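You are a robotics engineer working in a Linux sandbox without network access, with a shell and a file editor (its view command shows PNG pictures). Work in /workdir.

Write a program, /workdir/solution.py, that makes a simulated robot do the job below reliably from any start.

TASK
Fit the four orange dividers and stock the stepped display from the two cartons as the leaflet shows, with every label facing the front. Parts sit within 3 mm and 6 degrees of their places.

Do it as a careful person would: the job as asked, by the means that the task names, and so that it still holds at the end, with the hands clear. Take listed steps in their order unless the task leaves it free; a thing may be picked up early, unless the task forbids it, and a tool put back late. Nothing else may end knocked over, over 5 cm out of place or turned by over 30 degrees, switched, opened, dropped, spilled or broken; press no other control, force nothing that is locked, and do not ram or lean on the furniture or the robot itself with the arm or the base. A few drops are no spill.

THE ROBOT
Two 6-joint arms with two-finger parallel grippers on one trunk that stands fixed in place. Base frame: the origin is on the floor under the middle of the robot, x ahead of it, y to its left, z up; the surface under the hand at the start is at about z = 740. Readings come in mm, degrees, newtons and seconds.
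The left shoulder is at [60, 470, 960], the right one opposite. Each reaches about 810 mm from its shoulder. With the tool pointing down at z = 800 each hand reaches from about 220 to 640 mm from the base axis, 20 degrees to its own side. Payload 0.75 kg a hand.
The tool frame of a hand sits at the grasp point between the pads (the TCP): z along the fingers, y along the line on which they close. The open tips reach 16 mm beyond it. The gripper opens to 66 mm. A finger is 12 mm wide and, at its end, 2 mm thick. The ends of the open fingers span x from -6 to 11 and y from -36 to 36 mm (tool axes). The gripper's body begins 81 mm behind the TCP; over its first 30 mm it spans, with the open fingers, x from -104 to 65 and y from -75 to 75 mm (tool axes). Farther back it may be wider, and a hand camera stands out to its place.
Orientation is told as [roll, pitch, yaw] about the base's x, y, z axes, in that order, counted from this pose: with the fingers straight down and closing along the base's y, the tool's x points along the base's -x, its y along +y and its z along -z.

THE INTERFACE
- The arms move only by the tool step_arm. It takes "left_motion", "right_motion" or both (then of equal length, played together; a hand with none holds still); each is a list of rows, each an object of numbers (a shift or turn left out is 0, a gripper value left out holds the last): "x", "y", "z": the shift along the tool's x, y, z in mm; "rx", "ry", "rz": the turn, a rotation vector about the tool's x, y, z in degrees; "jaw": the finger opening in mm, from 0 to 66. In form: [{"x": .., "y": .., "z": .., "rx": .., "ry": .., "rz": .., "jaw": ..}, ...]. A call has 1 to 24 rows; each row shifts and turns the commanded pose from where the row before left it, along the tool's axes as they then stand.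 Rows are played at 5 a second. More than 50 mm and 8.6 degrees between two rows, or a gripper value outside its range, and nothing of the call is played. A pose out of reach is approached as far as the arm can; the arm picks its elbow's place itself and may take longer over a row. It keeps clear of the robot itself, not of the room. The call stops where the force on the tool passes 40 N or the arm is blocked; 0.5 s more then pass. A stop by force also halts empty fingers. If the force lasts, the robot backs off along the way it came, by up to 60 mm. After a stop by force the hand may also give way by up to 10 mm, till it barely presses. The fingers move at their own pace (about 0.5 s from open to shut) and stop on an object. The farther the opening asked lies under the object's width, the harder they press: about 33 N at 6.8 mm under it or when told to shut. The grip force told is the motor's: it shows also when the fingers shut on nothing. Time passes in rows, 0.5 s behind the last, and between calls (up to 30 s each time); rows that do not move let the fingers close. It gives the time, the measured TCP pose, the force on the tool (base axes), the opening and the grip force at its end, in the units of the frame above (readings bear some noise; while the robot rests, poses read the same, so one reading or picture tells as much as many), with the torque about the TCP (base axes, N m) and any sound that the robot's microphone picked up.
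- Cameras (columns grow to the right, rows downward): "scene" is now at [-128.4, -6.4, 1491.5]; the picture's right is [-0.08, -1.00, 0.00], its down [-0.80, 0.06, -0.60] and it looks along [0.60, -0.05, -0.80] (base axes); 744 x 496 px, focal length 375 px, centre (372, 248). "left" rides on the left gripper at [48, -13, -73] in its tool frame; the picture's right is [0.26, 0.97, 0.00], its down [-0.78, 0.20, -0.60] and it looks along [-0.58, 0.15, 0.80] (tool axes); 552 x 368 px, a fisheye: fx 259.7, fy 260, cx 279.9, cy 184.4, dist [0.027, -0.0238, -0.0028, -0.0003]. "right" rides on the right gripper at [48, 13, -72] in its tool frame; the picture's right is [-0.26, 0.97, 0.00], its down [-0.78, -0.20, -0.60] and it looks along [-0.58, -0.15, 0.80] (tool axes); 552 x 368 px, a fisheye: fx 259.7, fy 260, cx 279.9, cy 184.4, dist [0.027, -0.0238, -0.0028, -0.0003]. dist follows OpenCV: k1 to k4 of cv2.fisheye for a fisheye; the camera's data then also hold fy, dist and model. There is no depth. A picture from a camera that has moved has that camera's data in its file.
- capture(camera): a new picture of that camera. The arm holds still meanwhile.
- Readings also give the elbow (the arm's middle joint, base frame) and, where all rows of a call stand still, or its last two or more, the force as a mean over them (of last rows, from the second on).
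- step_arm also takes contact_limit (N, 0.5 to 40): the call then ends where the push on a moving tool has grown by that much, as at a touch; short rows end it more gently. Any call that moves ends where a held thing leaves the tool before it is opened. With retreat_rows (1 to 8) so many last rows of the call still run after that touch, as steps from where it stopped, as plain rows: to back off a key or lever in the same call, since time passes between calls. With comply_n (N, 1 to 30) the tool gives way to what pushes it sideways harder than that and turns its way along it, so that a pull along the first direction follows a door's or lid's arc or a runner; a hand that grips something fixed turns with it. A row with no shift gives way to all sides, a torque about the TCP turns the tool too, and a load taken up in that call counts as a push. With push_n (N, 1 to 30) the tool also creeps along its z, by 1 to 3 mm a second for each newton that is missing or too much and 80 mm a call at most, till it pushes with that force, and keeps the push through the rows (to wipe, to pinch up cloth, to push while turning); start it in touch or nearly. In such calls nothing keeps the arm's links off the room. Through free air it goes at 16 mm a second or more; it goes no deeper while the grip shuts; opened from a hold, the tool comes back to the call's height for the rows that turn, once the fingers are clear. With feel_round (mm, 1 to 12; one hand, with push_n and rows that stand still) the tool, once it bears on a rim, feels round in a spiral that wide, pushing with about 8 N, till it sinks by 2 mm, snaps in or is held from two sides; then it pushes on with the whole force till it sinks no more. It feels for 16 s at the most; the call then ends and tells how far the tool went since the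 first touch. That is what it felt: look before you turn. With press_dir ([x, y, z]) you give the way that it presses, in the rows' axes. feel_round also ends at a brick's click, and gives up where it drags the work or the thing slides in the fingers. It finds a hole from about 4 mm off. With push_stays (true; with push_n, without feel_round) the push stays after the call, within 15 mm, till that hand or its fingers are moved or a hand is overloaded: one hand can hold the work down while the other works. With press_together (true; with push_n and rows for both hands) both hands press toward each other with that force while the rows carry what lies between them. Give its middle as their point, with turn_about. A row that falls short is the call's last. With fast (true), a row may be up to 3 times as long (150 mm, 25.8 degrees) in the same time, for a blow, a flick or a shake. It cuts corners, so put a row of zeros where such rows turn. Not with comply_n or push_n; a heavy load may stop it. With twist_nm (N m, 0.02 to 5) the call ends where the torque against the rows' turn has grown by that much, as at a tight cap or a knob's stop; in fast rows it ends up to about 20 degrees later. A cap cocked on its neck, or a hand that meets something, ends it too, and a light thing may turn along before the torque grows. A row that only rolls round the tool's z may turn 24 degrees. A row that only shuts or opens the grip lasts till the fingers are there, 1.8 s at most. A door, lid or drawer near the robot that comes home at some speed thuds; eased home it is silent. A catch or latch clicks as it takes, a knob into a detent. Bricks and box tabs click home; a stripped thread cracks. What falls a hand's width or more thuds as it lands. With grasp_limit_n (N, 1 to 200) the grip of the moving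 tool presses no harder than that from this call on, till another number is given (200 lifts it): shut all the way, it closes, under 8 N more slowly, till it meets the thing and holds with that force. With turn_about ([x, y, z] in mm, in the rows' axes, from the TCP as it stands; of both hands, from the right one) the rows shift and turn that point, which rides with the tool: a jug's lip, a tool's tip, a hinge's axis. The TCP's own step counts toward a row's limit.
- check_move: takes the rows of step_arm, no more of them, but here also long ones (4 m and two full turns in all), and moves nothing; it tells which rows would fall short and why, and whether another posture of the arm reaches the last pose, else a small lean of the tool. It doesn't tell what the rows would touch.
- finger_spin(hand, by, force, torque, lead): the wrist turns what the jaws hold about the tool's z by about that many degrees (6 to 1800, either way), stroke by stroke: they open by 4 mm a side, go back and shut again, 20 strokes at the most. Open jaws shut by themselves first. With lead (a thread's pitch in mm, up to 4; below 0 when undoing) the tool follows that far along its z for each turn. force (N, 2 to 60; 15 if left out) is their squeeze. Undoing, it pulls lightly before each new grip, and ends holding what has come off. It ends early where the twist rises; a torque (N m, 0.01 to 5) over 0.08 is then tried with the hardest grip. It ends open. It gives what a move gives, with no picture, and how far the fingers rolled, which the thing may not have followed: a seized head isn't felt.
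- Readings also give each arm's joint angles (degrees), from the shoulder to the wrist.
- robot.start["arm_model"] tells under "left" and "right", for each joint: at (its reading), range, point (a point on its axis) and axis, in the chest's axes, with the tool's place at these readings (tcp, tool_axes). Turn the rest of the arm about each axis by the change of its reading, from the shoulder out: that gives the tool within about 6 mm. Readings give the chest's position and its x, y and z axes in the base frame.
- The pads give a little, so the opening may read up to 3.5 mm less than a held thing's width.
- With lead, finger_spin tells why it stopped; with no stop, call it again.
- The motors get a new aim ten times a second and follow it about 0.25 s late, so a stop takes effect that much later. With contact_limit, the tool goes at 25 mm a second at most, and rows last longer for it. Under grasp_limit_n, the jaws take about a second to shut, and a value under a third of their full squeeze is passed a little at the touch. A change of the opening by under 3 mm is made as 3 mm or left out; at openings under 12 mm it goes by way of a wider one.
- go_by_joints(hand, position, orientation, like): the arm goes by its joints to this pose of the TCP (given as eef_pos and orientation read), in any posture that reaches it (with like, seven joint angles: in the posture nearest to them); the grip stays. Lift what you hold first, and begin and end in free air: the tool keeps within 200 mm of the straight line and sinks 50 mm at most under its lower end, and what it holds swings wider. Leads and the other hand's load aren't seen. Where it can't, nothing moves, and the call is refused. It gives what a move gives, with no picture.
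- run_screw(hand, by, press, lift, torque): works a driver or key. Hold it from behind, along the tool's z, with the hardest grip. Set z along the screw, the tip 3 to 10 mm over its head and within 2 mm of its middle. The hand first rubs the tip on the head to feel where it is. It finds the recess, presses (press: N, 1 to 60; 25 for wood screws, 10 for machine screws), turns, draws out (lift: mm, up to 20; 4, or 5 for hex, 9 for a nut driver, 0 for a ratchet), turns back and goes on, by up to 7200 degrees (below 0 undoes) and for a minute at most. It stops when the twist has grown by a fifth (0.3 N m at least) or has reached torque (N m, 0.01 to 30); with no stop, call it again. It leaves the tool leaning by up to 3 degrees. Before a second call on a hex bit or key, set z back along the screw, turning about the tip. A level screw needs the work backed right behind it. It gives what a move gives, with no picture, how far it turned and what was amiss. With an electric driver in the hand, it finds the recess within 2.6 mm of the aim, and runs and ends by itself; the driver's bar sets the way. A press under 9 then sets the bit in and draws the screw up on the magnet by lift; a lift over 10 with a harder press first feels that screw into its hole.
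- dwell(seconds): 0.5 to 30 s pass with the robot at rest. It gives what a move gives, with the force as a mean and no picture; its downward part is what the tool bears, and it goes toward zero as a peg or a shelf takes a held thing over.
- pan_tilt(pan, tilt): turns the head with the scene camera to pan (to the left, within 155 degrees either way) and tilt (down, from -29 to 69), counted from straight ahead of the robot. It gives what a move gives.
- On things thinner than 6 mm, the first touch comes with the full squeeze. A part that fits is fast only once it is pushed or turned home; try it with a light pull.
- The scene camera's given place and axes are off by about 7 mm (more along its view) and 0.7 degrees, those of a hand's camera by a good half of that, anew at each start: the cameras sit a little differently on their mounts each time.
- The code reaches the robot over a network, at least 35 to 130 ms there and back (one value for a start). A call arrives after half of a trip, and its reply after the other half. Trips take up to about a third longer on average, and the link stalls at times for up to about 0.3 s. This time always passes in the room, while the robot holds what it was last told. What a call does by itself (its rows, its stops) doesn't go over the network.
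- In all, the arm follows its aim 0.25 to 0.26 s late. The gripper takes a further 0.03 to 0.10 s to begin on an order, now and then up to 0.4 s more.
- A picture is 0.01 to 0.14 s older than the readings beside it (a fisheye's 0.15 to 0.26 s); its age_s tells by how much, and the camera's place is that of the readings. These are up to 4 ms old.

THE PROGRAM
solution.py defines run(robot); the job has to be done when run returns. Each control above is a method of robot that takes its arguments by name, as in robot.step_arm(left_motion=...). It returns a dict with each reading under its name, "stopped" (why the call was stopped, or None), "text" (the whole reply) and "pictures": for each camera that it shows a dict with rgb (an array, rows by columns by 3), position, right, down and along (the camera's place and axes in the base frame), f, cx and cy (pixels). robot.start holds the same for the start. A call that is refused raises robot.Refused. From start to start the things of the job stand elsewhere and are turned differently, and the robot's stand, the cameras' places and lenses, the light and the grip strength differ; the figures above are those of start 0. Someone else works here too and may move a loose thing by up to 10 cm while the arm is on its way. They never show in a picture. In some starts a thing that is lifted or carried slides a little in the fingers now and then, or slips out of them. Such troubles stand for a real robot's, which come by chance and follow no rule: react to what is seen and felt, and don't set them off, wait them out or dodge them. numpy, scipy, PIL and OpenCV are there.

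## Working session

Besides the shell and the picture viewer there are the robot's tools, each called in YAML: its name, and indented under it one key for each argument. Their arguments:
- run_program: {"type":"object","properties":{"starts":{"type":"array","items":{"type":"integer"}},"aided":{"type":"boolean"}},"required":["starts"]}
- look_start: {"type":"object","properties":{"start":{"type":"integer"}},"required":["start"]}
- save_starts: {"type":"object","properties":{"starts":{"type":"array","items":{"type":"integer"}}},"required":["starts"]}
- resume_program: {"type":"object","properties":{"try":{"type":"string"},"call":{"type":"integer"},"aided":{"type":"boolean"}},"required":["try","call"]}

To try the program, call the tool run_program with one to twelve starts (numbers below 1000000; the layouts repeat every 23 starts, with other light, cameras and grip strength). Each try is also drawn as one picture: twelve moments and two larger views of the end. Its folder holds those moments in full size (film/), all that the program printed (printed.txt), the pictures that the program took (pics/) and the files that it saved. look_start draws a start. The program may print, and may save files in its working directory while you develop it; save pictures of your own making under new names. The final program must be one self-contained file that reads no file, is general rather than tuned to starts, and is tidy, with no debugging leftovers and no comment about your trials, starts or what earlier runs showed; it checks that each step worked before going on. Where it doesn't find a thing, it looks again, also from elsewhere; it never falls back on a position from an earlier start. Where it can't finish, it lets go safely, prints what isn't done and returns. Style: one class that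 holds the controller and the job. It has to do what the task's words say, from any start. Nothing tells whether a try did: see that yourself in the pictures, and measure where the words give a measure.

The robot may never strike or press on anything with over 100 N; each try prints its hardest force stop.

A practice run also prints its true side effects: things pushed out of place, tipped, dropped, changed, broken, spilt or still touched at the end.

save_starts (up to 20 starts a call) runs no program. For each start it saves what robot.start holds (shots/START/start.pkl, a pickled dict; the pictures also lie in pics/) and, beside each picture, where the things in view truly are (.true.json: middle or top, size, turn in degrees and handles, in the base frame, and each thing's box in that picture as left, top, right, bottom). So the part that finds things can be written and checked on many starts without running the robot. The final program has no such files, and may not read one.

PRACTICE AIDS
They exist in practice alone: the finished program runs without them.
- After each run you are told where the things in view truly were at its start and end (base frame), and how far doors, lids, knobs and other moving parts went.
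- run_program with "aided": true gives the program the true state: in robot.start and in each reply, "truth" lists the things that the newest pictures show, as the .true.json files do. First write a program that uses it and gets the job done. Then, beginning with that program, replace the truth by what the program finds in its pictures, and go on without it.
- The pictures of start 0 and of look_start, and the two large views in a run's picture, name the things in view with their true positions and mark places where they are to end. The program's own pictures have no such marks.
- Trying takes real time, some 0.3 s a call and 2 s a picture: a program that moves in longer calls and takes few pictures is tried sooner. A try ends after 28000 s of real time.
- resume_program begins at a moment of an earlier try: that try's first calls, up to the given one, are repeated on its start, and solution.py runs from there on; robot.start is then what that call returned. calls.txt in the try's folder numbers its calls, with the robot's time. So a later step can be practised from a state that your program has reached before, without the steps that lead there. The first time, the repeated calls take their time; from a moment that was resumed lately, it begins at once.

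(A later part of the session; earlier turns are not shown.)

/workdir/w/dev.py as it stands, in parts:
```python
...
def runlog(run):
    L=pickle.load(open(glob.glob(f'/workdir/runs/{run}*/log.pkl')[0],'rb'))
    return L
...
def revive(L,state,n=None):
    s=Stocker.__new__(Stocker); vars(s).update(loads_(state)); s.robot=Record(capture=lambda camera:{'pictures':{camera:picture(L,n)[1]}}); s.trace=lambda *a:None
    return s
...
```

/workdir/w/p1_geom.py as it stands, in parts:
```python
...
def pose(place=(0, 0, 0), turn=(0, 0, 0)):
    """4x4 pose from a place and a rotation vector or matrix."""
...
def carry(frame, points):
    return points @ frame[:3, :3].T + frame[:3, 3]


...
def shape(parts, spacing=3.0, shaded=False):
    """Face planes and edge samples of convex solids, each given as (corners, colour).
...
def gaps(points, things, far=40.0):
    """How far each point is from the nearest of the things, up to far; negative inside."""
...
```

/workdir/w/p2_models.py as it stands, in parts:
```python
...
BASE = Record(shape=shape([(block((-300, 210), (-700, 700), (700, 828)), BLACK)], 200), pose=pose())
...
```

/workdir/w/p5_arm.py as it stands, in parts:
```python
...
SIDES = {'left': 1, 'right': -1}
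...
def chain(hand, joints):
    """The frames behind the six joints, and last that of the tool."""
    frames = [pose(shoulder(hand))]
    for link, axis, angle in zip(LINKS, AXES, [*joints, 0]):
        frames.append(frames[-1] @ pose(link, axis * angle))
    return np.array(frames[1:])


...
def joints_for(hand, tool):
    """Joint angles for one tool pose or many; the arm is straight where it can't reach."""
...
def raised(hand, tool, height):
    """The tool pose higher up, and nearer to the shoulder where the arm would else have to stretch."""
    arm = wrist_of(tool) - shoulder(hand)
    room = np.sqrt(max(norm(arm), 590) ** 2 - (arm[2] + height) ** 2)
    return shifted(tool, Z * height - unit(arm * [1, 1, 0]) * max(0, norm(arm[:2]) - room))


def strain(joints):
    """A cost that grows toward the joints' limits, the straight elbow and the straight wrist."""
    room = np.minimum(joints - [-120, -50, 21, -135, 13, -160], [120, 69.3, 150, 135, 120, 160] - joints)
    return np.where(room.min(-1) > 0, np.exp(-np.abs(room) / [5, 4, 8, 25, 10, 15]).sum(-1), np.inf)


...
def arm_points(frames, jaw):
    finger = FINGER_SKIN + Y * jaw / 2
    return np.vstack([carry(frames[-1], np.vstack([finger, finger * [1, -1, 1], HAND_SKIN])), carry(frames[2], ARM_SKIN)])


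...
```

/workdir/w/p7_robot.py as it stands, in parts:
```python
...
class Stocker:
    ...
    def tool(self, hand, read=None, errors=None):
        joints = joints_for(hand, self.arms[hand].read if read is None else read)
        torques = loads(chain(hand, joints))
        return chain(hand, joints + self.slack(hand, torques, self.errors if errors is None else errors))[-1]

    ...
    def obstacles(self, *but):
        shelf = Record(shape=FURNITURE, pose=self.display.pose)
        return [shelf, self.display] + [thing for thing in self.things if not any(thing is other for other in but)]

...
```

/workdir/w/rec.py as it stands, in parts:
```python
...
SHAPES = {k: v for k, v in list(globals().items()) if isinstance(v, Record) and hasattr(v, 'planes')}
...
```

```bash
cd /workdir/w; cat p4_survey.py; cat rec.py e9.py res.py fin.py mk.sh sub.py rel.py see.py; ls ../runs
```

```text
# ------------------------------------------------------------------ finding things by their colours

# For each colour the logs of red over green, blue over green and green, less the table's; then their spreads.
TINTS = {WOOD: (0, 0, 0, 0.03, 0.04, 0.16), CARD: (0.07, -0.07, -0.45, 0.04, 0.05, 0.2),
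         PALE: (-0.12, 0.18, 0.2, 0.04, 0.05, 0.22), WHITE: (-0.12, 0.18, 0.15, 0.04, 0.05, 0.3),
         BLACK: (-0.09, 0.2, -1.35, 0.1, 0.16, 0.3), SAGE: (-0.25, -0.08, 0, 0.04, 0.05, 0.2),
         BLUE: (-0.52, 0.4, -0.05, 0.15, 0.07, 0.3), MINT: (-0.15, -0.02, 0.1, 0.04, 0.06, 0.3),
         ORANGE: (0.6, -0.27, -0.7, 0.12, 0.12, 0.3), PLUM: (-0.05, 0.15, -0.5, 0.1, 0.15, 0.4)}


def patches(form, count=1200):
    """Points spread evenly over a shape's surface, each with its normal (as long as its area) and its tint."""
    hulls = [ConvexHull(corners) for corners, _ in form.parts]
    triangles = np.vstack([hull.points[hull.simplices] for hull in hulls])
    normals = np.vstack([hull.equations[:, :3] for hull in hulls])
    tints = np.repeat([list(TINTS).index(colour) for _, colour in form.parts], [hull.nsimplex for hull in hulls])
    sides = triangles[:, 1:] - triangles[:, :1]
    areas = np.cumsum(norm(np.cross(sides[:, 0], sides[:, 1])) / 2)
    draws = np.arange(count)[:, None] * [0.8191725, 0.6710436, 0.5497005] % 1
    face = np.searchsorted(areas, draws[:, 0] * areas[-1])
    shares = np.where(draws[:, 1:].sum(1, keepdims=True) > 1, 1 - draws[:, 1:], draws[:, 1:])
    points = triangles[face, 0] + np.einsum('ns,nsk->nk', shares, sides[face])
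    bare = gaps(points + normals[face] / 2, [Record(shape=form, pose=pose())]) > 0
    return Record(points=points[bare], normals=normals[face[bare]] * areas[-1] / count, tints=tints[face[bare]])


class Canvas:
    """A view, and how well the things put into it so far explain each of its pixels."""

    def __init__(self, view, scenery):
        self.view, self.eye = view, view.pose[:3, 3]
        self.rays = rays_of(view, spread(*map(np.arange, view.free.shape))[:, ::-1])
        depth, _, _, colour = cast(self.eye, self.rays, scenery + view.blockers)
        red, green, blue = np.log(cv2.GaussianBlur(view.image, (0, 0), 0.6) + 10).reshape(-1, 3).T
        looks, on_table = np.c_[red - green, blue - green, green], (colour == WOOD).all(1)
        looks -= np.median(looks[on_table & (view.free.ravel() > 0)], 0)
        self.agreement = np.array([1 / (1 + (norm((looks - tint[:3]) / tint[3:]) ** 2 / 6) ** 2) for tint in TINTS.values()])
        self.ground = np.where(view.free.ravel(), depth, 0), self.explained(colour, np.arange(len(depth)))
        self.layers = {}
        self.paint()

    def explained(self, colours, pixels):
        out = np.full(len(pixels), 0.8)
        for colour, agreement in zip(TINTS, self.agreement):
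            alike = (colours == colour).all(1)
            out[alike] = agreement[pixels[alike]]
        return out

    def paint(self):
        self.depth, self.current = (layer.copy() for layer in self.ground)
        for pixels, depth, explained in self.layers.values():
            front = depth < self.depth[pixels]
            self.depth[pixels[front]], self.current[pixels[front]] = depth[front], explained[front]

    def add(self, thing):
        middle = carry(thing.pose, thing.shape.middle) - self.eye
        pixels = np.flatnonzero(self.rays @ middle > np.sqrt(max(middle @ middle - thing.shape.radius ** 2, 0)))
        depth, _, _, colour = cast(self.eye, self.rays[pixels], [thing])
        self.layers[thing] = pixels, depth, self.explained(colour, pixels)
        self.paint()

    def remove(self, thing):
        if self.layers.pop(thing, None):
            self.paint()

    def gains(self, surface, options, count):
        """By how many square millimetres a thing at each of the poses would explain the picture better."""
        points, normals, tints = surface.points[:count], surface.normals[:count], surface.tints[:count]
        eyes = np.einsum('mi,mij->mj', self.eye - options[:, :3, 3], options[:, :3, :3])
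        distance = norm(eyes[:, None] - points)
        areas = np.maximum(eyes @ normals.T - (points * normals).sum(1), 0) / distance
        pixels = project(self.view, points @ options[:, :3, :3].transpose(0, 2, 1) + options[:, None, :3, 3])
        height, width = self.view.free.shape
        index = np.clip(pixels.round().astype(int), 0, (width - 1, height - 1)) @ (1, width)
        gain = (self.agreement[tints, index] - self.current[index]) * (distance < self.depth[index] + 3)
        return (gain * areas).sum(1) * len(surface.points) / len(points)


def stood(form, places, floors):
    """Poses of a thing that stands at each x, y and heading on what is there; a divider stands in a slot."""
    sky = np.array([500, 0, 1e5])
    rays = unit(np.c_[places[:, :2], np.full(len(places), TABLE)] - sky)
    heights = np.maximum(sky[2] + rays[:, 2] * cast(sky, rays, [] if form in (CARTON, REST) else floors)[0], TABLE)
    out = np.tile(np.eye(4), (len(places), 1, 1))
    out[:, :3, :3] = Rotation.from_rotvec(places[:, 2:] * Z, degrees=True).as_matrix()
    out[:, :3, 3] = np.c_[places[:, :2], np.maximum(heights - SLOT_DEPTH, TABLE + 8) if form is DIVIDER else heights]
    return out


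def best_stand(canvases, form, scenery, near=None):
    """The thing that explains the pictures best by its colours and its edges, anywhere on the table or near a pose."""
    surface, round_one, pitch = patches(form), form in ROUND, max(6, form.radius / 10)
    floors = [other for other in scenery if other.shape in (DISPLAY, CARTON) or getattr(other, 'home', False)]

    def gains(options):
        return sum(canvas.gains(surface, options, 900000 // len(options)) for canvas in canvases)

    if near is None:
        places = spread(np.arange(230, 860, pitch), floors[0].pose[1, 3] + np.arange(-660, 660, pitch), [0])
        places = places[np.argsort(-gains(stood(form, places, floors)))[:300]]
        places = (places[:, None] + spread([0], [0], [0] if round_one else range(-90, 90, 15))).reshape(-1, 3)
        starts = places[peaks(gains(stood(form, places, floors)), places * [1, 1, pitch / 12], 3 * pitch, 5)]
    else:
        starts = [(*near[:2, 3], heading(near) + turn) for turn in (range(0, 180, 45) if form in (TALC, GLUE) else [0])]
    trials = []
    for place in starts:
        for step in (8, 5, 3, 1.5):
            places = place + step * spread((0, -1, 1), (0, -1, 1), [0] if round_one else (0, -1, 1))
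            place = places[gains(stood(form, places, floors)).argmax()]
        start = stood(form, place[None], floors)[0]
        trial = Record(shape=form, pose=start, guess=start, firm=firmness(3, 3, 0.01, 0.01, 0.01, 0.01 if round_one else 5))
        fit([steady(canvas.view) for canvas in canvases], [trial], [trial], scenery, (3, 2), labels=False)
        trial.gain, trial.known, trial.home = gains(trial.pose[None])[0], False, False
        trials.append(trial)
    return max(trials, key=lambda trial: trial.gain * (0.5 + trial.match * form.shaded))


def find_things(views, forms, scenery):
    """One thing for each of the forms: sought twice in the first view, then fitted to all of them.

    A thing that explains little is sought anew in all the views.
    """
    canvases, found = [Canvas(view, scenery) for view in views], [None] * len(forms)
    for used, anywhere in ((canvases[:1], True), (canvases[:1], True), (canvases, False)):
        for index, form in enumerate(forms):
            old, found[index] = found[index], None
            others = scenery + [*filter(None, found)]
            for canvas in canvases:
                canvas.remove(old)
            found[index] = best_stand(used, form, others, None if anywhere else old.pose)
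            if len(used) > 1 and found[index].gain < 0.06 * form.radius ** 2 * len(used):
                found[index] = best_stand(used, form, others)
            for canvas in canvases:
                canvas.add(found[index])
    return found


import pickle, time, io, glob, os, traceback
np.set_printoptions(suppress=True, precision=2, linewidth=200)
SHAPES = {k: v for k, v in list(globals().items()) if isinstance(v, Record) and hasattr(v, 'planes')}
class Pk(pickle.Pickler):
    def persistent_id(s, o):
        if isinstance(o, Record):
            for k, v in SHAPES.items():
                if v is o: return k
            if hasattr(o, 'planes'): return 'F1' if o is FINGERS[1] else 'F-1' if o is FINGERS[-1] else 'none'
    def reducer_override(s, o):
        if type(o) is Record: return types_ns, (), vars(o)
        return NotImplemented
from argparse import Namespace as types_ns
class Up(pickle.Unpickler):
    def persistent_load(s, k): return None if k == 'none' else FINGERS[int(k[1:])] if k in ('F1', 'F-1') else SHAPES[k]
    def find_class(s, m, n): return Record if n == 'Namespace' else super().find_class(m, n)
def dumps(o): f = io.BytesIO(); Pk(f).dump(o); return f.getvalue()
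def loads_(b): return Up(io.BytesIO(b)).load()
class Rec:
    """records all calls"""
    def __init__(s, robot): s.r = robot; s.start = robot.start; s.Refused = robot.Refused; s.log = [('start', {}, robot.start)]; s.truth = robot.start.get('truth'); s.base = 0; s.seen = {}
    def __getattr__(s, name):
        def call(**k):
            rep = getattr(s.r, name)(**k); s.log.append((name, k, rep))
            if rep.get('truth'):
                s.truth = rep['truth']
                if k.get('camera') == 'scene': s.seen = dict(enumerate(s.truth))
            return rep
        return call
    @property
    def n(s): return len(s.log) - 1 + s.base
NAMES = {'shelf divider': DIVIDER, 'divider rest': REST, 'shallow carton': CARTON, 'baby talc bottle': TALC, 'body spray can': CAN, 'blue gel bottle': GEL,
         'mint toothpaste box': BOX, 'cotton swab tub': TUB, 'school glue bottle': GLUE}
def from_truth(tr):
    return [Record(shape=NAMES[t['name']], pose=pose((*t['centre'][:2], t['foot_top_z'][0]), (0, 0, t['yaw'] + 90)), known=False, tilt=t['tilt'], centre=t['centre']) for t in tr if t['name'] in NAMES]
def vs_truth(r, form, frame):
    c = [t for t in from_truth(r.truth or []) if t.shape is form]
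    if not c: return ''
    mid = carry(frame, Z * form.high[2] / 2); t = min(c, key=lambda t: norm(t.centre - mid))
    return 'true-est %s yaw %.1f tilt %d z0 %d' % ((t.centre - mid).round(1), wrapped(heading(t.pose) - heading(frame), form.period), t.tilt, t.pose[2, 3])
_locate, _held = locate, locate_held
LAST = Record()
def locate(*a): LAST.found = _locate(*a); return LAST.found
def locate_held(*a): LAST.found = _held(*a); return LAST.found
class Dev(Stocker):
    looks, states = [], {}
    def state(s): return dumps({k: v for k, v in vars(s).items() if k != 'robot'})
    def mark(s): Dev.states[s.robot.n] = s.state()
    def trace(s, tag, *a):
        if tag == 'leg':
            l = a[0]; g = l.grasp.tool; T = l.target @ g
            a = (l.thing.shape.name, l.hand, 'pitch %.0f az %.0f' % (np.degrees(np.arccos(-g[2, 2])), heading(T @ pose(turn=Y * 180))), g[:3, 3], 'to', l.target[:3, 3].round(), l.last, round(l.cost, 1), 't', round(time.time() - T0))
            print('#%d' % s.robot.n, end=' ')
        else: print('     ', end='')
        print(tag, *a)
    def keep(s, kind, hand, thing, args, before):
        Dev.looks.append(dict(kind=kind, hand=hand, index=s.things.index(thing), args=args, state=before, n=s.robot.n, after=thing.pose))
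    def look(s, hand, thing, span, any_heading=False):
        b = s.state(); ok = super().look(hand, thing, span, any_heading); f = LAST.found; s.keep('look', hand, thing, (span, any_heading), b)
        home = [p for p in s.places if p.thing is thing]; off = difference(s.display.pose @ home[0].pose, thing.pose) if home else [99]
        print('   #%d look %s %s m %.2f l %.2f' % (s.robot.n, thing.shape.name, bool(ok), f.match, f.label), vs_truth(s.robot, thing.shape, f.pose), 'OFF %s' % off[[0, 1, 2, 5]].round(1) if norm(off[:3]) < 20 else '')
        return ok
    def watch_load(s, hand):
        thing = s.arms[hand].held; b = s.state(); old = thing.in_hand; standing = thing.portrait is None; out = super().watch_load(hand); s.keep('held', hand, thing, (standing,), b)
        print('   #%d held jaw %.1f %s moved %s lean %.1f' % (s.robot.n, s.arms[hand].jaw, 'first' if standing else 'm %.2f l %.2f' % (LAST.found.match, LAST.found.label), difference(old @ thing.grasp.tool @ pose(thing.grasp.contact), thing.in_hand @ thing.grasp.tool @ pose(thing.grasp.contact)).round(1), lean(thing.pose)), vs_truth(s.robot, thing.shape, thing.pose))
        return out
    def fill(s, place): s.mark(); return super().fill(place)
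    def survey(s, close=True):
        s.mark(); n = s.robot.n; super().survey(close); tr = from_truth(s.robot.seen.values()); out = []
        for f in s.things:
            c = [norm(t.pose[:2, 3] - f.pose[:2, 3]) for t in tr if t.shape is f.shape]
            if not f.home: out.append('%s %s' % (getattr(f.shape, 'name', 'box')[:4], '%.0f' % min(c) if c else f.pose[:3, 3].round()))
        print('#%d survey' % n, *out)
    def pick(s, *a): s.mark(); return super().pick(*a)
    def put(s, *a): s.mark(); return super().put(*a)
T0 = time.time(); SHOW = False
def session(robot, body, resume=None):
    r = Rec(robot); out = sys.stdout; sys.stdout = open('trace.txt', 'w', buffering=1)
    if resume:
        s = Dev.__new__(Dev); L = pickle.load(open(glob.glob('/workdir/runs/%s*/log.pkl' % resume[0])[0], 'rb')); vars(s).update(loads_(L['states'][resume[1]])); s.robot = r; r.base = resume[1]
    else: s = Dev(r)
    try: body(r, s)
    except Exception: traceback.print_exc(file=sys.stdout)
    finally:
        s.mark(); print('calls', r.n, 'time', round(time.time() - T0)); sys.stdout = out; T = open('trace.txt').readlines()
        print(''.join(l for l in T if SHOW or l[0] not in ' #')[-2500 - 9000 * SHOW:], 'legs', sum(' leg ' in l for l in T))
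        for _, _, rep in r.log:
            for p in (rep.get('pictures') or {}).values(): p['rgb'] = cv2.imencode('.png', np.asarray(p['rgb']))[1]
        pickle.dump(dict(log=r.log, base=r.base, looks=Dev.looks, states=Dev.states), open('log.pkl', 'wb'))
import sys
def body(r, s):
    if not s.places: s.run()
    else:
        s.work()
        for h in SIDES: s.let_go(h)
        print('open', [p.shape.name for p in s.open_places()])
    r.capture(camera='scene')
def run(robot): session(robot, body, RESUME)
RESUME = None
RESUME=('017_start22',72)
# fin.py RUNPREFIX : final errors against the true places (aided runs), and troubles
from dev import *
def origin(st):
    return np.array({2:(562.2,-50),3:(512.2,-100),20:(512.2,-100),4:(512.2,-50),12:(512.2,-50),11:(512.2,50),21:(512.2,50),18:(512.2,50),16:(512.2,100)}.get(st%23,(512.2,0)))
def judge(tr,st):
    out=[]; worst=0
    for form,x,y,z in sum(STEPS,[]):
        c=[t for t in tr if names().get(t['name']) is form]; goal=np.r_[origin(st)+(x,y),740+z+form.high[2]/2]
        if not c: out.append(form.name[:3]+' ?'); continue
        t=min(c,key=lambda t:norm(t['centre']-goal)); e=t['centre']-goal; a=wrapped(t['yaw']+90,180 if form in(CAN,DIVIDER) else 360)
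        bad=norm(e[:2])>2.6 or abs(e[2])>3.5 or abs(a)>4.5 or t['tilt']>4
        out.append('%s%s %.0f,%.0f/%.0f%s'%('!!'*int(bad),form.name[:3],e[0],e[1],a,' t%d'%t['tilt'] if t['tilt']>1 else '')); worst=max(worst,norm(e[:2]))
    return ' '.join(out).replace('-0','0')+' | worst %.1f'%worst
if __name__=='__main__':
  for d in sorted(glob.glob('../runs/%s*'%sys.argv[1])):
    st=int(d.split('start')[1]); L=pickle.load(open(d+'/log.pkl','rb')); tr=L['log'][-1][2].get('truth'); s=loads_(L['states'][max(L['states'])])
    print(st,s['display'].pose[:2,3].round(1),judge(tr,st) if tr else '')
#!/bin/bash
# usage: mk.sh tail.py  -> ../solution.py
cd /workdir/w; cat p[1-8]_*.py "$@" > ../solution.py; python3 -m py_compile ../solution.py && wc -l ../solution.py
def sub(f,a,b):
    s=open(f).read(); assert s.count(a)==1,(f,a,s.count(a)); open(f,'w').write(s.replace(a,b))
def cut(f,a,b,new):
    s=open(f).read(); i=s.index(a); j=s.index(b,i) if b else len(s); open(f,'w').write(s[:i]+new+s[j:])
from dev import *
L=runlog(sys.argv[1]); b=L.get('base',0); name=sys.argv[2]; lo,hi=int(sys.argv[3]),int(sys.argv[4]); A={a.n:a for a in aims_of(L)}; prev=None; T=None
for n in range(lo,hi+1):
    k,a,rep=L['log'][n-b]; tr=[(t['centre'],t['tilt'],t['yaw']) for t in rep.get('truth') or [] if name in t['name']]
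    if n in A: a=A[n]; T=chain(a.hand,a.read)[-1]
    if tr and T is not None: tr=min(tr,key=lambda t:norm(t[0]-T[:3,3]))
    if n in A:
        print(n,a.hand[0],len(a.cmd),'t%.1f'%a.time,'c-r',(a.cmd[-1]-a.read).round(1),'tcp',T[:3,3].round(1),'F',a.force.round(),'jaw',a.jaw,tr,(a.stopped or '')[:60]); prev=T
    else: print(n,k,tr)
from dev import *
def replay(L,k):
    """redo a look; returns stocker, thing, view, found"""
    global locate, locate_held
    import dev
    s=revive(L,k['state'],k['n']); t=s.things[k['index']]; got=Record()
    a,b=dev.locate,dev.locate_held
    def w(f):
        def g(view,*x): got.view=view; got.found=f(view,*x); return got.found
        return g
    dev.locate,dev.locate_held=w(a),w(b); got.before=t.pose
    try: got.ok=s.look(k['hand'],t,*k['args']) if k['kind']=='look' else s.watch_load(k['hand'],*k['args'])
    finally: dev.locate,dev.locate_held=a,b
    return s,t,got
def draw(s,t,got,sc=2,size=150,text=''):
    v=got.view; c=project(v,carry(got.found.pose,t.shape.middle)); x=int(np.clip(c[0]-size,0,552-2*size)); y=int(np.clip(c[1]-size,0,368-2*size)) if size<184 else 0
    im=show(v,[got.found,s.display],s.obstacles(t)+v.blockers+[got.found],sc if size<184 else 1.3,roi=(x,y,x+2*size,y+2*size) if size<184 else None); cv2.putText(im,text,(4,16),0,.55,(255,255,0),2); return im
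if __name__=='__main__':
    L=runlog(sys.argv[1]); ims=[]; want=eval(sys.argv[2]); size=int(sys.argv[3]) if len(sys.argv)>3 else 120
    for k in L['looks']:
        if k['n'] in want:
            s,t,got=replay(L,k); f=got.found; ims.append(draw(s,t,got,240/size,size,'%d %s m%.2f l%.2f'%(k['n'],k['kind'],f.match,getattr(f,'label',0))))
            print(k['n'],difference(got.before,f.pose),np.sqrt(np.diag(f.doubt)))
    save('a.png',grid(ims,min(3,len(ims))))
002_start1
004_start0
005_start20
006_start10
007_start0
008_start14
008_start5
009_start14
009_start5
010_start0
011_start0
012_start0
013_start0
014_start0
015_start1
015_start12
015_start16
015_start19
015_start2
015_start22
015_start3
015_start4
015_start7
015_start9
016_start16
016_start22
016_start3
016_start7
017_start16
017_start22
017_start3
017_start7
018_start3
019_start22
020_start24
020_start27
020_start32
020_start43
```

View /workdir/start0/pics/000_scene.png

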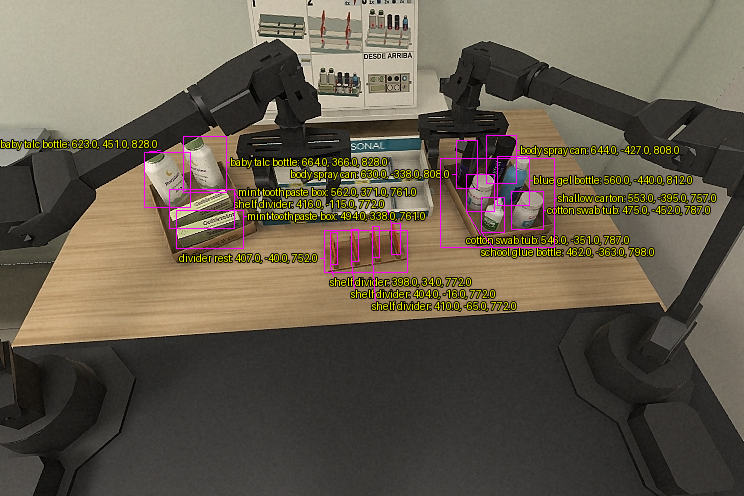

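```bash
cd /workdir/w; cat dev.py; cat dry.py; ls ../runs/020_start27 ../runs/020_start27/film; du -sh ../runs; df -h /workdir | tail -1
```

```text
import sys, pickle, glob, json, os, time
exec(compile(''.join(open(_f).read() for _f in sorted(glob.glob(os.path.dirname(os.path.abspath(__file__))+'/p[1-8]_*.py'))),'/workdir/solution.py','exec'))
np.set_printoptions(suppress=True, precision=2, linewidth=170)
def loadpic(f):
    f=f[:-4] if f.endswith('.png') else f
    d=json.load(open(f+'.json')); d['rgb']=cv2.imread(f+'.png')[:,:,::-1].copy(); return d
def save(n,im): cv2.imwrite(n,np.ascontiguousarray(im[...,::-1]))
def show(view,things,others=None,sc=2,g=.7,flip=True,roi=None):
    im=np.clip(view.image/np.percentile(view.image[...,1],97)*.9,0,1)**g*255
    im=cv2.resize(im.astype(np.uint8),None,fx=sc,fy=sc,interpolation=cv2.INTER_CUBIC)
    for t in things:
        m=outline(view,t,[o for o in (things if others is None else others) if o is not t]); px=project(view,carry(t.pose,t.shape.edge[m.index]))
        if not len(px): continue
        off,ok=find_edges(view,px,m,2)
        for u,k in zip(px,ok): cv2.circle(im,tuple((((u+.5)*sc-.5)*16).round().astype(int).tolist()),12,(0,255,0) if k else (255,0,0),-1,cv2.LINE_AA,4)
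    if roi is not None: im=im[int(roi[1]*sc):int(roi[3]*sc),int(roi[0]*sc):int(roi[2]*sc)]
    return np.ascontiguousarray(im[::-1,::-1]) if flip and view.dist is not None else im
def grid(ims,cols):
    H=max(i.shape[0] for i in ims); W=max(i.shape[1] for i in ims)
    ims=[cv2.copyMakeBorder(i,0,H-i.shape[0],0,W-i.shape[1],0) for i in ims]
    while len(ims)%cols: ims.append(np.zeros_like(ims[0]))
    return np.vstack([np.hstack(ims[i:i+cols]) for i in range(0,len(ims),cols)])
def edge_ids(form):
    """for each edge sample: the two corner indices (global) and the share between them"""
    out=np.zeros((len(form.edge),3)); base=0
    for k,(c,_) in enumerate(form.parts):
        for i in np.flatnonzero(form.owner==k):
            d=c-form.edge[i]; u=unit(form.along[i]); t=d@u; on=norm(d-t[:,None]*u)<1e-4
            a=np.flatnonzero(on&(t<0)); b=np.flatnonzero(on&(t>0)); a=a[t[a].argmax()]; b=b[t[b].argmin()]
            out[i]=base+a,base+b,-t[a]/(t[b]-t[a])
        base+=len(c)
    return out[:,0].astype(int),out[:,1].astype(int),out[:,2]
def param_rates(make,p,form):
    """d(edge sample)/d(param): (n,3,k)"""
    a,b,t=edge_ids(form); C=form.corners; out=[]
    for k in range(len(p)):
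        q=np.array(p,float); q[k]+=.01; D=(np.vstack([x[0] for x in make(q)])-C)/.01; out.append(D[a]*(1-t[:,None])+D[b]*t[:,None])
    return np.stack(out,-1)
def ori2R(o): return Rotation.from_euler('xyz', o, degrees=True).as_matrix() @ np.diag([-1.,1,-1])
def read_pose(rep,h): return pose(rep[h+'_eef_pos'],ori2R(rep[h+'_orientation']))
def truth_pose(t): return pose((*t['centre'][:2],t['foot_top_z'][0]),(0,0,t['yaw']+90))
def T_(shape,p,**k): return Record(shape=shape,pose=p,guess=p,**k)
class Fake:
    def __init__(s,start): s.start=start
def restore(run):
    L=pickle.load(open(glob.glob(f'../runs/{run}*/log.pkl')[0],'rb')); s=Stocker(Fake(L['log'][0][2]))
    for f in glob.glob(f'../runs/{run}*/recal.pkl'): L.update(pickle.load(open(f,'rb')))
    s.errors,s.sightings,s.display_guess=L['errors'],L['sightings'],L['guess']; s.display.pose=L['display']
    def snap(n):
        s.note([r for k,_,r in L['log'][:n] if k!='capture'][-1]); s.robot.capture=lambda camera:L['log'][n][2]
        c=L['log'][n][1]['camera']
        return make_view(L['log'][n][2]['pictures'][c]) if c=='scene' else s.snap(c)
    L['caps']=[n for n,(k,a,_) in enumerate(L['log']) if k=='capture']
    return s,L,snap

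def wire(im,view,T,parts,sc,col=(255,0,0)):
    for c in parts:
        f=shape([(c,BLACK)],1.5); px=project(view,carry(T,f.edge))
        for u in px: cv2.circle(im,tuple((((u+.5)*sc-.5)*16).round().astype(int).tolist()),8,col,-1,cv2.LINE_AA,4)
    return im

def names(): return {'shelf divider': DIVIDER, 'divider rest': REST, 'shallow carton': CARTON, 'baby talc bottle': TALC, 'body spray can': CAN, 'blue gel bottle': GEL,
         'mint toothpaste box': BOX, 'cotton swab tub': TUB, 'school glue bottle': GLUE}
def things_of(tr): return [T_(names()[t['name']],truth_pose(t),name=t['name']) for t in tr if t['name'] in names()]
def upright(view,centre,size,px=420,g=.8):
    """pinhole crop looking at centre, z up"""
    eye=view.pose[:3,3]; f=unit(centre-eye); r=unit(np.cross(f,Z)); d=np.cross(f,r); a=np.linspace(-size/2,size/2,px)
    P=centre+a[None,:,None]*r+a[:,None,None]*d; im=lookup(view.image,project(view,P),cv2.INTER_CUBIC)
    return (np.clip(im/np.percentile(view.image[...,1],97)*.9,0,1)**g*255).astype(np.uint8)
def with_cartons(th):
    th=[t for t in th if t.name!='shallow carton']
    for n,rel in(('blue gel bottle',pose((0,-45,4),(0,0,70))),('baby talc bottle',pose((80,45,4),(0,0,35)))):
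        t=[t for t in th if t.name==n][0]; th.append(T_(CARTON,t.pose@inverse(rel),name='shallow carton',home=False))
    return th
_src=open(os.path.dirname(os.path.abspath(__file__))+'/rec.py').read()
exec(_src[:_src.index('class Rec:')])
def runlog(run):
    L=pickle.load(open(glob.glob(f'/workdir/runs/{run}*/log.pkl')[0],'rb'))
    return L
def picture(L,n):
    k,a,rep=L['log'][n-L.get('base',0)]; p=dict(rep['pictures'][a['camera']])
    if p['rgb'].ndim<3: p['rgb']=cv2.imdecode(p['rgb'],1)
    return a['camera'],p
def revive(L,state,n=None):
    s=Stocker.__new__(Stocker); vars(s).update(loads_(state)); s.robot=Record(capture=lambda camera:{'pictures':{camera:picture(L,n)[1]}}); s.trace=lambda *a:None
    return s
def aims_of(L):
    """per step_arm call: hand, commanded joints per row, read joints after"""
    log=L['log']; out=[]
    if L.get('base'): st=loads_(L['states'][min(L['states'])]); aim={h:st['arms'][h].aim for h in SIDES}
    else: aim={h:read_pose(log[0][2],h) for h in SIDES}
    for n,(k,a,rep) in enumerate(log):
        if k!='step_arm': continue
        for h in SIDES:
            if h+'_motion' in a:
                P=[]
                for r in a[h+'_motion']: aim[h]=aim[h]@pose([r.get(c,0) for c in 'xyz'],[r.get(c,0) for c in('rx','ry','rz')]); P.append(aim[h])
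                out.append(Record(n=n+L.get('base',0),hand=h,cmd=joints_for(h,np.array(P)),q=np.array(rep[h+'_joint angles'])[[0,1,3,4,5,6]],read=joints_for(h,read_pose(rep,h)),jaw=rep[h+'_grip_width'],stopped=rep['stopped'],force=np.array(rep[h+'_wrist_force']),time=rep['time'],text=rep['text']))
    return out
from dev import *
LAY=pickle.load(open('lay.pkl','rb'))
PACK={'left':[(TALC,80,45,35),(TALC,80,-50,-50),(BOX,-10,0,0),(BOX,-85,0,0)],'right':[(CAN,85,45,60),(CAN,85,-45,-45),(GEL,0,-45,70),(TUB,0,45,-65),(TUB,-85,-45,40),(GLUE,-85,45,-55)]}
def world(n):
    st=pickle.load(open(f'../shots/{n}/start.pkl','rb')); s=Stocker(Fake(st)); s.display.pose=pose((*LAY[n][0][:2,3],740)); tr={}
    for f in glob.glob(f'../shots/{n}/pics/*.true.json'):
        for t in json.load(open(f))['things']: tr[t['name'],tuple(t['centre'])]=t
    s.things=things_of(tr.values())
    for t in s.things:
        t.known=True; t.home=False
        if t.shape is DIVIDER and t.pose[0,0]<0: t.pose=turned(t.pose,180)
    try: s.things=with_cartons(s.things)
    except IndexError: pass
    return s
if __name__=='__main__':
  for n in eval(sys.argv[1]):
    s=world(n); s.list_places(); out=[]; t0=time.time()
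    for p in s.places:
        s.choose(p); t=p.thing
        for k in range(5):
            try: leg=s.plan(t,s.display.pose@p.pose) or s.make_room(t,s.display.pose@p.pose)
            except Trouble as e: out.append(p.shape.name[:3].upper()+'-FAIL'); break
            g=leg.grasp.tool; T=leg.target@g
            out.append('%s:%s%d/%d%s(%.1f)'%(leg.thing.shape.name[:3],leg.hand[0],np.degrees(np.arccos(-g[2,2])).round(),g[2,3] if t.shape is not DIVIDER else g[0,3],'' if leg.last else '>',leg.cost)); leg.thing.pose=leg.target
            if leg.last: t.home=True; break
    print(n,s.display.pose[:2,3].round(),len(s.things),' '.join(out),'%.0fs'%(time.time()-t0),flush=True)
../runs/020_start27:
calls.txt
film
film.png
log.pkl
pics
printed.txt
solution.py
trace.txt

../runs/020_start27/film:
00_0s.png
01_66s.png
02_110s.png
03_201s.png
04_306s.png
05_478s.png
06_692s.png
07_887s.png
08_1093s.png
09_1353s.png
10_1584s.png
11_1813s.png
2.0G	../runs
/dev/vda        252G  4.0G   78G   5% /
```

```bash
cd /workdir/runs; grep -v "hop\|reach" 020_start24/trace.txt | cut -c1-190 | sed -n 60,175p
```

```text
   #250 held jaw 47.5 first moved [ 0.  -0.1 -0.  -0.   0.   0. ] lean 0.1 true-est [-6.6 -3.8  2. ] yaw 0.1 tilt 0 z0 744
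   #255 held jaw 47.5 m 0.55 l 0.89 moved [ 0.  -0.  -0.   0.  -0.1  0.1] lean 1.6 true-est [-4.  -5.8  3. ] yaw 0.7 tilt 2 z0 789
   #259 held jaw 47.5 m 0.57 l 0.87 moved [ 0. -0. -0.  0.  0. -0.] lean 0.2 true-est [-4.  -5.9  3.2] yaw 1.0 tilt 0 z0 745
     miss [ 1.2  2.2 -1.9]
#261 leg can right pitch 53 az -90 [ 0.  0. 88.] to [ 400. -300.  740.] False 6.1 t 679
   #266 look can True m 0.68 l 0.80 true-est [-4.7 -3.5  1.3] yaw -2.2 tilt 0 z0 744 
   #270 held jaw 47.5 first moved [ 0.   0.1  0.   0.1  0.  -0.2] lean 0.3 true-est [-4.2 -4.1  1.4] yaw -2.2 tilt 0 z0 744
Looking again: the right hand has no clear way.
Looking again: the right hand has no clear way.
Looking again: the right hand has no clear way.
Looking again: the right hand has no clear way.
   #282 held jaw 47.5 m 0.56 l 0.93 moved [ 0.   0.  -0.  -0.3 -0.1 -0.1] lean 0.3 true-est [-4.7 -4.1  1.2] yaw -2.9 tilt 0 z0 785
   #286 held jaw 47.5 m 0.58 l 0.98 moved [-0.  -0.   0.   0.4 -0.1  0.1] lean 0.8 true-est [-4.6 -3.9  1.4] yaw -1.6 tilt 1 z0 746
     miss [-2.7 -0.9 -3. ]
#289 survey box 802 box 12 talc 7 talc 7 gel 7 can 8 can 8 toot 7 toot 5 tub 8 tub 8 glue 8 box [437.  61. 740.]
   #305 look can True m 0.73 l 0.80 true-est [-5.4 -4.7  1.6] yaw 178.4 tilt 0 z0 744 
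#305 leg can right pitch 60 az -90 [ 0.  0. 88.] to [ 340. -300.  740.] False 7.0 t 807
   #309 look can True m 0.67 l 0.78 true-est [-5.1 -4.1  1.8] yaw -1.7 tilt 0 z0 744 
   #313 held jaw 47.5 first moved [-0.   0.1 -0.   0.   0.  -0.1] lean 0.3 true-est [-4.7 -3.6  1.8] yaw -1.7 tilt 0 z0 744
Looking again: the right hand has no clear way.
Looking again: the right hand has no clear way.
Looking again: the right hand has no clear way.
Looking again: the right hand has no clear way.
Looking again: the right hand has no clear way.
Looking again: the right hand has no clear way.
Looking again: the right hand has no clear way.
Looking again: the right hand has no clear way.
Looking again: the right hand has no clear way.
Looking again: the right hand has no clear way.
time: 783.8
left_eef_pos: [320.0, 581.1, 1050.7]
left_orientation: [-2.3, -2.3, 0.7]
left_wrist_force: [-0.2, 0.6, 0.2]
left_wrist_torque: [-0.01, 0.04, 0.01]
left_grip_width: 65.9
left_finger_force: 0.1
left_joint angles: [-25.3, -15.2, 0.0, 108.1, 3.0, 86.0, -24.9]
left_elbow: [41.1, 461.0, 1264.9]
right_eef_pos: [194.0, -341.9, 1491.5]
right_orientation: [-25.1, -70.0, 72.7]
right_wrist_force: 
   #338 held jaw 47.5 m 0.55 l 0.94 moved [-0.   0.  -0.  -0.  -0.1 -0. ] lean 0.9 true-est [-4.5 -4.4  1.4] yaw -1.8 tilt 0 z0 777
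   #342 held jaw 47.5 m 0.66 l 0.99 moved [-0. -0.  0.  0. -0.  0.] lean 0.1 true-est [-4.  -4.1  1.2] yaw -1.9 tilt 0 z0 745
     miss [ 1.2 -3.3 -1.6]
#346 survey box 801 box 4 talc 7 talc 6 gel 7 can 8 can 10 toot 5 toot 4 tub 8 tub 8 glue 8 box [438.  58. 740.]
   #363 look gel True m 0.53 l 0.73 true-est [-2.9 -4.9  1.5] yaw -0.0 tilt 0 z0 740 
#363 leg gel right pitch 35 az 10 [ 0.  0. 78.] to [ 655. -165.  784.] True 0.4 t 968
   #367 look gel True m 0.65 l 0.86 true-est [-3.2 -4.4  2. ] yaw -1.6 tilt 0 z0 740 
   #371 held jaw 49.7 first moved [-0.1  0.1  0.1 -0.1 -0.   0.1] lean 0.1 true-est [-3.1 -4.5  3. ] yaw -1.6 tilt 0 z0 740
   #376 held jaw 49.7 m 0.52 l 0.82 moved [ 0.1  1.1  0.3 -0.4  0.1 -0. ] lean 0.4 true-est [-4.6 -5.5  2.7] yaw -1.6 tilt 0 z0 824
   #385 held jaw 49.7 m 0.47 l 0.82 moved [-0.   0.1  0.1 -0.1 -0.1 -0.1] lean 0.1 true-est [-4.2 -5.7  3.1] yaw -1.7 tilt 0 z0 786
     miss [ 0.5 -0.8 -0.2]
   #390 look gel True m 0.53 l 0.85 true-est [-5.2 -5.9  2.3] yaw -0.9 tilt 0 z0 786 OFF [-0.2  1.2  0.1 -0.3]
   #393 look talc True m 0.52 l 0.79 true-est [-1.9 -6.5  4.1] yaw -0.2 tilt 0 z0 744 
#393 leg talc left pitch 35 az -20 [ -3.23   1.18 161.91] to [653. 174. 784.] True 0.3 t 1029
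   #396 look talc True m 0.59 l 0.07 true-est [-1.3 -7.5  4.9] yaw -0.1 tilt 0 z0 744 
   #400 held jaw 42.8 first moved [-0.  -0.1  0.  -0.5 -0.   0.3] lean 0.7 true-est [-1.7 -7.1  4.9] yaw -0.1 tilt 1 z0 744
   #404 held jaw 42.8 m 0.61 l 0.87 moved [-0.1 -0.3 -0.3 -0.1  0.2 -0.3] lean 1.4 true-est [-2.6 -7.3  3.6] yaw -0.6 tilt 2 z0 834
   #414 held jaw 42.8 m 0.61 l 0.87 moved [ 0.1 -0.2  0.   0.  -0.2 -0.3] lean 0.3 true-est [-2.5 -6.7  3.9] yaw -0.4 tilt 1 z0 789
     miss [ 0.2  0.7 -2.2]
   #418 look talc True m 0.67 l 0.89 true-est [-2.7 -6.1  3.4] yaw 0.3 tilt 0 z0 786 OFF [ 0.9 -1.1 -0.3 -0.6]
   #420 look toothpaste True m 0.79 l 0.95 true-est [-2.1 -5.2  4.1] yaw -0.4 tilt 0 z0 744 
#420 leg toothpaste left pitch 14 az 90 [-4.4  0.  36. ] to [565. 129. 750.] True 3.4 t 1078
   #423 look toothpaste True m 0.85 l 0.95 true-est [-0.6 -8.4  4.8] yaw -0.3 tilt 0 z0 744 
   #427 held jaw 42.5 first moved [-0.   1.2 -0.  -0.1  0.  -0. ] lean 0.3 true-est [-0.5 -8.4  4.6] yaw -0.3 tilt 0 z0 744
   #431 held jaw 42.5 m 0.64 l 0.99 moved [ 0.3 -0.6  0.7 -0.   0.  -0. ] lean 0.1 true-est [-3.4 -7.4  3.7] yaw -0.3 tilt 0 z0 797
   #436 held jaw 42.5 m 0.65 l 0.99 moved [-0.   0.7 -0.4  0.   0.3 -0. ] lean 0.1 true-est [-2.6 -7.5  3.4] yaw -0.2 tilt 0 z0 754
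     miss [ 1.5 -0.1 -0.9]
   #445 held jaw 42.5 m 0.65 l 0.99 moved [-0.   0.1 -0.   0.1 -0.  -0. ] lean 0.5 true-est [-1.7 -7.9  3.7] yaw -0.2 tilt 1 z0 756
     miss [-0.7 -0.6 -2.7]
   #450 look toothpaste True m 0.87 l 0.94 true-est [-3.8 -6.2  2.9] yaw -0.2 tilt 0 z0 752 OFF [ 1.8 -1.2 -0.6 -0.1]
#450 leg toothpaste left pitch 14 az -90 [-4.4  0.  36. ] to [565. 129. 750.] True 2.5 t 1131
   #453 look toothpaste True m 0.76 l 0.95 true-est [-4.  -5.5  3.2] yaw -0.3 tilt 0 z0 752 OFF [ 1.9 -1.9 -0.8  0. ]
   #457 held jaw 42.1 first moved [-0.1  0.  -0.   0.9 -0.  -0.2] lean 1.0 true-est [-3.  -6.4  2.9] yaw -0.5 tilt 0 z0 752
   #461 held jaw 42.1 m 0.75 l 0.99 moved [-0.1 -0.1 -0.1 -0.2 -0.4  0.1] lean 0.5 true-est [-3.3 -5.3  2.5] yaw 0.0 tilt 2 z0 755
     miss [-0.3  0.2 -2.8]
   #466 look toothpaste True m 0.88 l 0.94 true-est [-3.8 -6.   2.9] yaw 0.1 tilt 0 z0 752 OFF [ 0.8 -0.4 -0.6 -0.4]
   #469 look toothpaste True m 0.78 l 0.95 true-est [-2.2 -5.   4.1] yaw -0.5 tilt 0 z0 744 
#469 leg toothpaste left pitch 14 az -90 [-4.4  0.  36. ] to [565. 129. 784.] True 8.6 t 1165
   #471 look toothpaste True m 0.74 l 0.95 true-est [ 0.3 -3.8  4.5] yaw -0.3 tilt 0 z0 744 
   #475 held jaw 42.1 first moved [-0.1 -1.3 -0.1  0.1 -0.   0.2] lean 0.3 true-est [ 0.2 -3.6  4.4] yaw -0.2 tilt 0 z0 744
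   #480 held jaw 42.1 m 0.73 l 0.92 moved [-0.   1.2  0.2 -0.5 -0.1 -0.1] lean 1.7 true-est [-3.5 -5.8  3.3] yaw -0.3 tilt 1 z0 832
   #484 held jaw 42.1 m 0.73 l 0.93 moved [ 0.2  0.6 -0.1  0.1  0.  -0.1] lean 0.2 true-est [-4.4 -5.4  2.7] yaw -0.2 tilt 0 z0 789
     miss [-0.4 -0.  -2.7]
   #489 look toothpaste True m 0.76 l 0.94 true-est [-3.7 -5.9  2.3] yaw -0.1 tilt 0 z0 785 OFF [-0.3  0.5 -0.9 -0.2]
   #492 look tub True m 0.60 l 0.85 true-est [-6.6 -3.   3.2] yaw -0.4 tilt 0 z0 744 
#492 leg tub right pitch 35 az 30 [-3.48 -2.01 84.73] to [566.  -4. 750.] True 0.5 t 1207
   #495 look tub True m 0.63 l 0.71 true-est [-4.8 -3.3  3.2] yaw -0.7 tilt 0 z0 744 
   #499 held jaw 54.0 first moved [-0.1 -0.  -0.   0.1 -0.  -0.1] lean 0.2 true-est [-4.9 -3.4  3.2] yaw -0.7 tilt 0 z0 744
   #504 held jaw 54.0 m 0.59 l 0.62 moved [ 0.2  0.2  0.2 -0.2 -0.  -0.1] lean 0.6 true-est [-3.8 -5.5  3.4] yaw -0.0 tilt 1 z0 796
   #513 held jaw 54.0 m 0.57 l 0.65 moved [-0.3 -0.2  0.2 -0.1  0.1  0.1] lean 0.2 true-est [-4.  -5.5  3.4] yaw 0.0 tilt 0 z0 755
     miss [-0.1  1.2 -2.3]
   #518 look tub True m 0.70 l 0.77 true-est [-4.5 -6.1  2.9] yaw 0.3 tilt 0 z0 752 OFF [-0.2 -2.7 -0.3 -0.6]
#518 leg tub right pitch 35 az 30 [-3.48 -2.01 84.73] to [566.  -4. 750.] True 0.5 t 1260
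   #520 look tub True m 0.65 l 0.83 true-est [-4.8 -6.   3.1] yaw 0.4 tilt 0 z0 752 OFF [ 0.2 -2.8 -0.5 -0.7]
   #524 held jaw 54.0 first moved [-0.   0.2 -0.  -0.1 -0.   0.1] lean 0.1 true-est [-4.7 -5.4  3.1] yaw 0.4 tilt 0 z0 752
   #529 held jaw 54.0 m 0.71 l 0.95 moved [-0.2 -0.1  0.3  0.  -0.   0. ] lean 0.2 true-est [-4.5 -5.1  2.5] yaw 0.6 tilt 0 z0 754
     miss [ 0.4 -0.3 -2.1]
   #533 look tub True m 0.72 l 0.79 true-est [-4.1 -5.7  2.9] yaw 0.3 tilt 0 z0 752 OFF [-1.6 -0.1 -0.2  0.4]
   #536 look tub True m 0.67 l 0.78 true-est [-4.6 -6.4  3. ] yaw -0.2 tilt 0 z0 740 
#536 leg tub right pitch 24 az 50 [-1.83 -2.18 85.39] to [566. -79. 750.] True 0.1 t 1288
   #539 look tub True m 0.68 l 0.77 true-est [-5.  -5.1  3.3] yaw -0.5 tilt 0 z0 740 
   #543 held jaw 54.0 first moved [-0.  -0.   0.  -0.2 -0.   0.1] lean 0.2 true-est [-4.9 -4.8  3.3] yaw -0.5 tilt 0 z0 740
   #547 held jaw 54.0 m 0.50 l 0.67 moved [-0.3  0.2  0.3  0.   0.2  0.2] lean 0.6 true-est [-4.9 -6.1  2.5] yaw 0.2 tilt 0 z0 798
   #559 held jaw 54.0 m 0.52 l 0.66 moved [-0.3 -0.2  0.1  0.1  0.1  0. ] lean 0.0 true-est [-4.8 -5.7  3.4] yaw -0.1 tilt 0 z0 755
     miss [-0.7 -0.1 -3.2]
   #564 look tub True m 0.66 l 0.76 true-est [-4.3 -5.4  3. ] yaw 0.0 tilt 0 z0 752 OFF [ 3.2  1.7 -0.3 -0.3]
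#564 leg tub right pitch 24 az 40 [-2.18 -1.83 85.39] to [566. -79. 750.] True 0.2 t 1338
   #567 look tub True m 0.64 l 0.62 true-est [-4.5 -5.8  3.1] yaw -0.3 tilt 0 z0 752 OFF [ 3.5  2.1 -0.4  0.1]
   #571 held jaw 54.0 first moved [ 0.   0.1  0.  -0.1 -0.   0.1] lean 0.1 true-est [-4.7 -5.6  3.1] yaw -0.3 tilt 0 z0 752
   #574 held jaw 54.0 m 0.59 l 0.93 moved [-0.1  0.1  0.2  0.1 -0.1  0. ] lean 0.3 true-est [-5.3 -5.8  3.2] yaw 0.1 tilt 0 z0 754
     miss [-0.4  0.1 -1.5]
   #579 look tub True m 0.57 l 0.77 true-est [-4.5 -5.8  2.9] yaw -0.4 tilt 0 z0 752 OFF [ 1.4 -1.9 -0.3  0.1]
#579 leg tub right pitch 24 az 40 [-2.18 -1.83 85.39] to [565. -78. 750.] True 0.1 t 1363
   #582 look tub True m 0.67 l 0.57 true-est [-4.6 -5.9  3. ] yaw -0.4 tilt 0 z0 752 OFF [ 1.5 -1.8 -0.4  0.2]
   #586 held jaw 54.0 first moved [-0.   0.2  0.  -0.2 -0.   0.1] lean 0.2 true-est [-4.9 -5.6  3. ] yaw -0.4 tilt 0 z0 752
```

```bash
cd /workdir/w; export OMP_NUM_THREADS=1 OPENBLAS_NUM_THREADS=1; grep -n "no clear" -B4 ../runs/020_start32/trace.txt | grep -v hop | cut -c1-170 | head -40; cat > t.py <<'E'
from dev import *
for run,n in (('020_start24',270),('020_start24',313),('020_start32',None)):
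    L=runlog(run); print(run,sorted(L['states']))
E
python3 t.py
```

```text
147-#356 leg talc left pitch 66 az 10 [ -5.4   -0.95 159.44] to [653. 173. 785.] True 3.4 t 868
148-   #360 look talc True m 0.47 l 0.59 true-est [-1.3 -8.6  3.7] yaw -0.2 tilt 0 z0 744 
149-     reach [ 0.8  1.2 -0.1]
150-   #364 held jaw 41.1 first moved [-0.  -0.  -0.  -0.1  0.   0.2] lean 0.5 true-est [-0.3 -9.6  3.7] yaw -0.2 tilt 0 z0 744
151:Looking again: the left hand has no clear way.
152:Looking again: the left hand has no clear way.
153:Looking again: the left hand has no clear way.
154:Looking again: the left hand has no clear way.
155:Looking again: the left hand has no clear way.
156:Looking again: the left hand has no clear way.
157:Looking again: the left hand has no clear way.
020_start24 [4, 58, 72, 74, 82, 98, 105, 119, 122, 130, 146, 149, 156, 171, 174, 183, 197, 203, 209, 223, 230, 242, 250, 261, 270, 272, 274, 276, 278, 289, 303, 305, 313, 315, 317, 319, 321, 323, 325, 327, 329, 331, 334, 346, 360, 363, 371, 390, 393, 400, 418, 420, 427, 450, 457, 466, 469, 475, 489, 492, 499, 518, 524, 533, 536, 543, 564, 571, 579, 586, 597, 600, 606, 658]
020_start24 [4, 58, 72, 74, 82, 98, 105, 119, 122, 130, 146, 149, 156, 171, 174, 183, 197, 203, 209, 223, 230, 242, 250, 261, 270, 272, 274, 276, 278, 289, 303, 305, 313, 315, 317, 319, 321, 323, 325, 327, 329, 331, 334, 346, 360, 363, 371, 390, 393, 400, 418, 420, 427, 450, 457, 466, 469, 475, 489, 492, 499, 518, 524, 533, 536, 543, 564, 571, 579, 586, 597, 600, 606, 658]
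020_start32 [4, 59, 73, 75, 83, 101, 106, 114, 129, 131, 139, 152, 155, 162, 177, 185, 192, 203, 210, 234, 241, 251, 254, 261, 278, 282, 288, 310, 313, 320, 334, 341, 353, 356, 364, 366, 368, 370, 372, 374, 376, 378, 392, 406, 409, 416, 438, 445, 456, 459, 468, 483, 490, 500, 504, 511, 533, 540, 550, 553, 560, 574, 582, 591, 594, 600, 651, 659, 711]
```

```bash
cd /workdir/w; export OMP_NUM_THREADS=1 OPENBLAS_NUM_THREADS=1; cat > t.py <<'E'
from dev import *
for run,n in (('020_start24',270),('020_start24',313),('020_start32',364)):
    L=runlog(run); s=revive(L,L['states'][n]); hand=[h for h in SIDES if s.arms[h].held][0]; arm=s.arms[hand]; t=arm.held
    here=s.tool(hand); load=carry(t.in_hand,t.shape.edge[::4]); print(run,n,hand,here[:3,3],joints_for(hand,here))
    for h in (0,20,42,80):
        T=raised(hand,here,h); fr=chain(hand,joints_for(hand,T)); out=[]
        for o in s.obstacles(t)+[BASE]:
            a=gaps(arm_points(fr,arm.jaw),[o]).min(); b=gaps(carry(fr[-1],load),[o]).min()
            if min(a,b)<15: out.append('%s %.0f/%.0f'%([k for k,v in SHAPES.items() if v is o.shape][:1],a,b))
        print('  ',h,T[:3,3],s.strain(hand,T),out)
    if 'start24' in run: goal=pose((400,-300,740))
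E
python3 t.py
```

```text
020_start24 270 right [ 774.4  -326.9   830.86] [  3.65  69.05  32.53  46.51  42.16 -62.79]
   0 [ 774.4  -326.9   830.86] 1.0564452649657994 ["['FURNITURE'] 12/5", "['CARTON'] 40/1"]
   20 [ 774.37 -326.9   850.86] 0.7600926149216155 ["['FURNITURE'] 5/5", "['CARTON'] 40/13"]
   42 [ 773.56 -326.95  872.86] 0.560486575984463 ["['FURNITURE'] -1/5", "['CARTON'] 40/14"]
   80 [ 770.23 -327.17  910.86] 0.384367753503705 ["['FURNITURE'] 3/6"]
020_start24 313 right [ 777.99 -326.4   829.76] [  3.    68.06  38.66  61.77  36.98 -77.57]
   0 [ 777.99 -326.4   829.76] 0.8280407809712665 ["['FURNITURE'] 12/5", "['CARTON'] 40/0"]
   20 [ 777.99 -326.4   849.76] 0.560156072219053 ["['FURNITURE'] 6/5"]
   42 [ 777.99 -326.4   871.76] 0.4079485526467771 ["['FURNITURE'] -2/5"]
   80 [ 777.85 -326.4   909.76] 0.3019954049279769 ["['FURNITURE'] 2/5"]
020_start32 364 left [777.98 345.81 901.04] [ -0.37  60.34  43.79 -68.97  39.88  83.57]
   0 [777.98 345.81 901.04] 0.2976570215099066 ["['FURNITURE'] 6/3", "['CARTON'] 40/-0"]
   20 [777.98 345.81 921.04] 0.2583174330209585 ["['FURNITURE'] 13/-0", "['CARTON'] 40/12"]
   42 [777.98 345.81 943.04] 0.23565110405757425 ["['FURNITURE'] 35/-0", "['CARTON'] 40/14"]
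   80 [777.6  345.82 981.04] 0.2407721708003777 ["['FURNITURE'] 40/0"]
```

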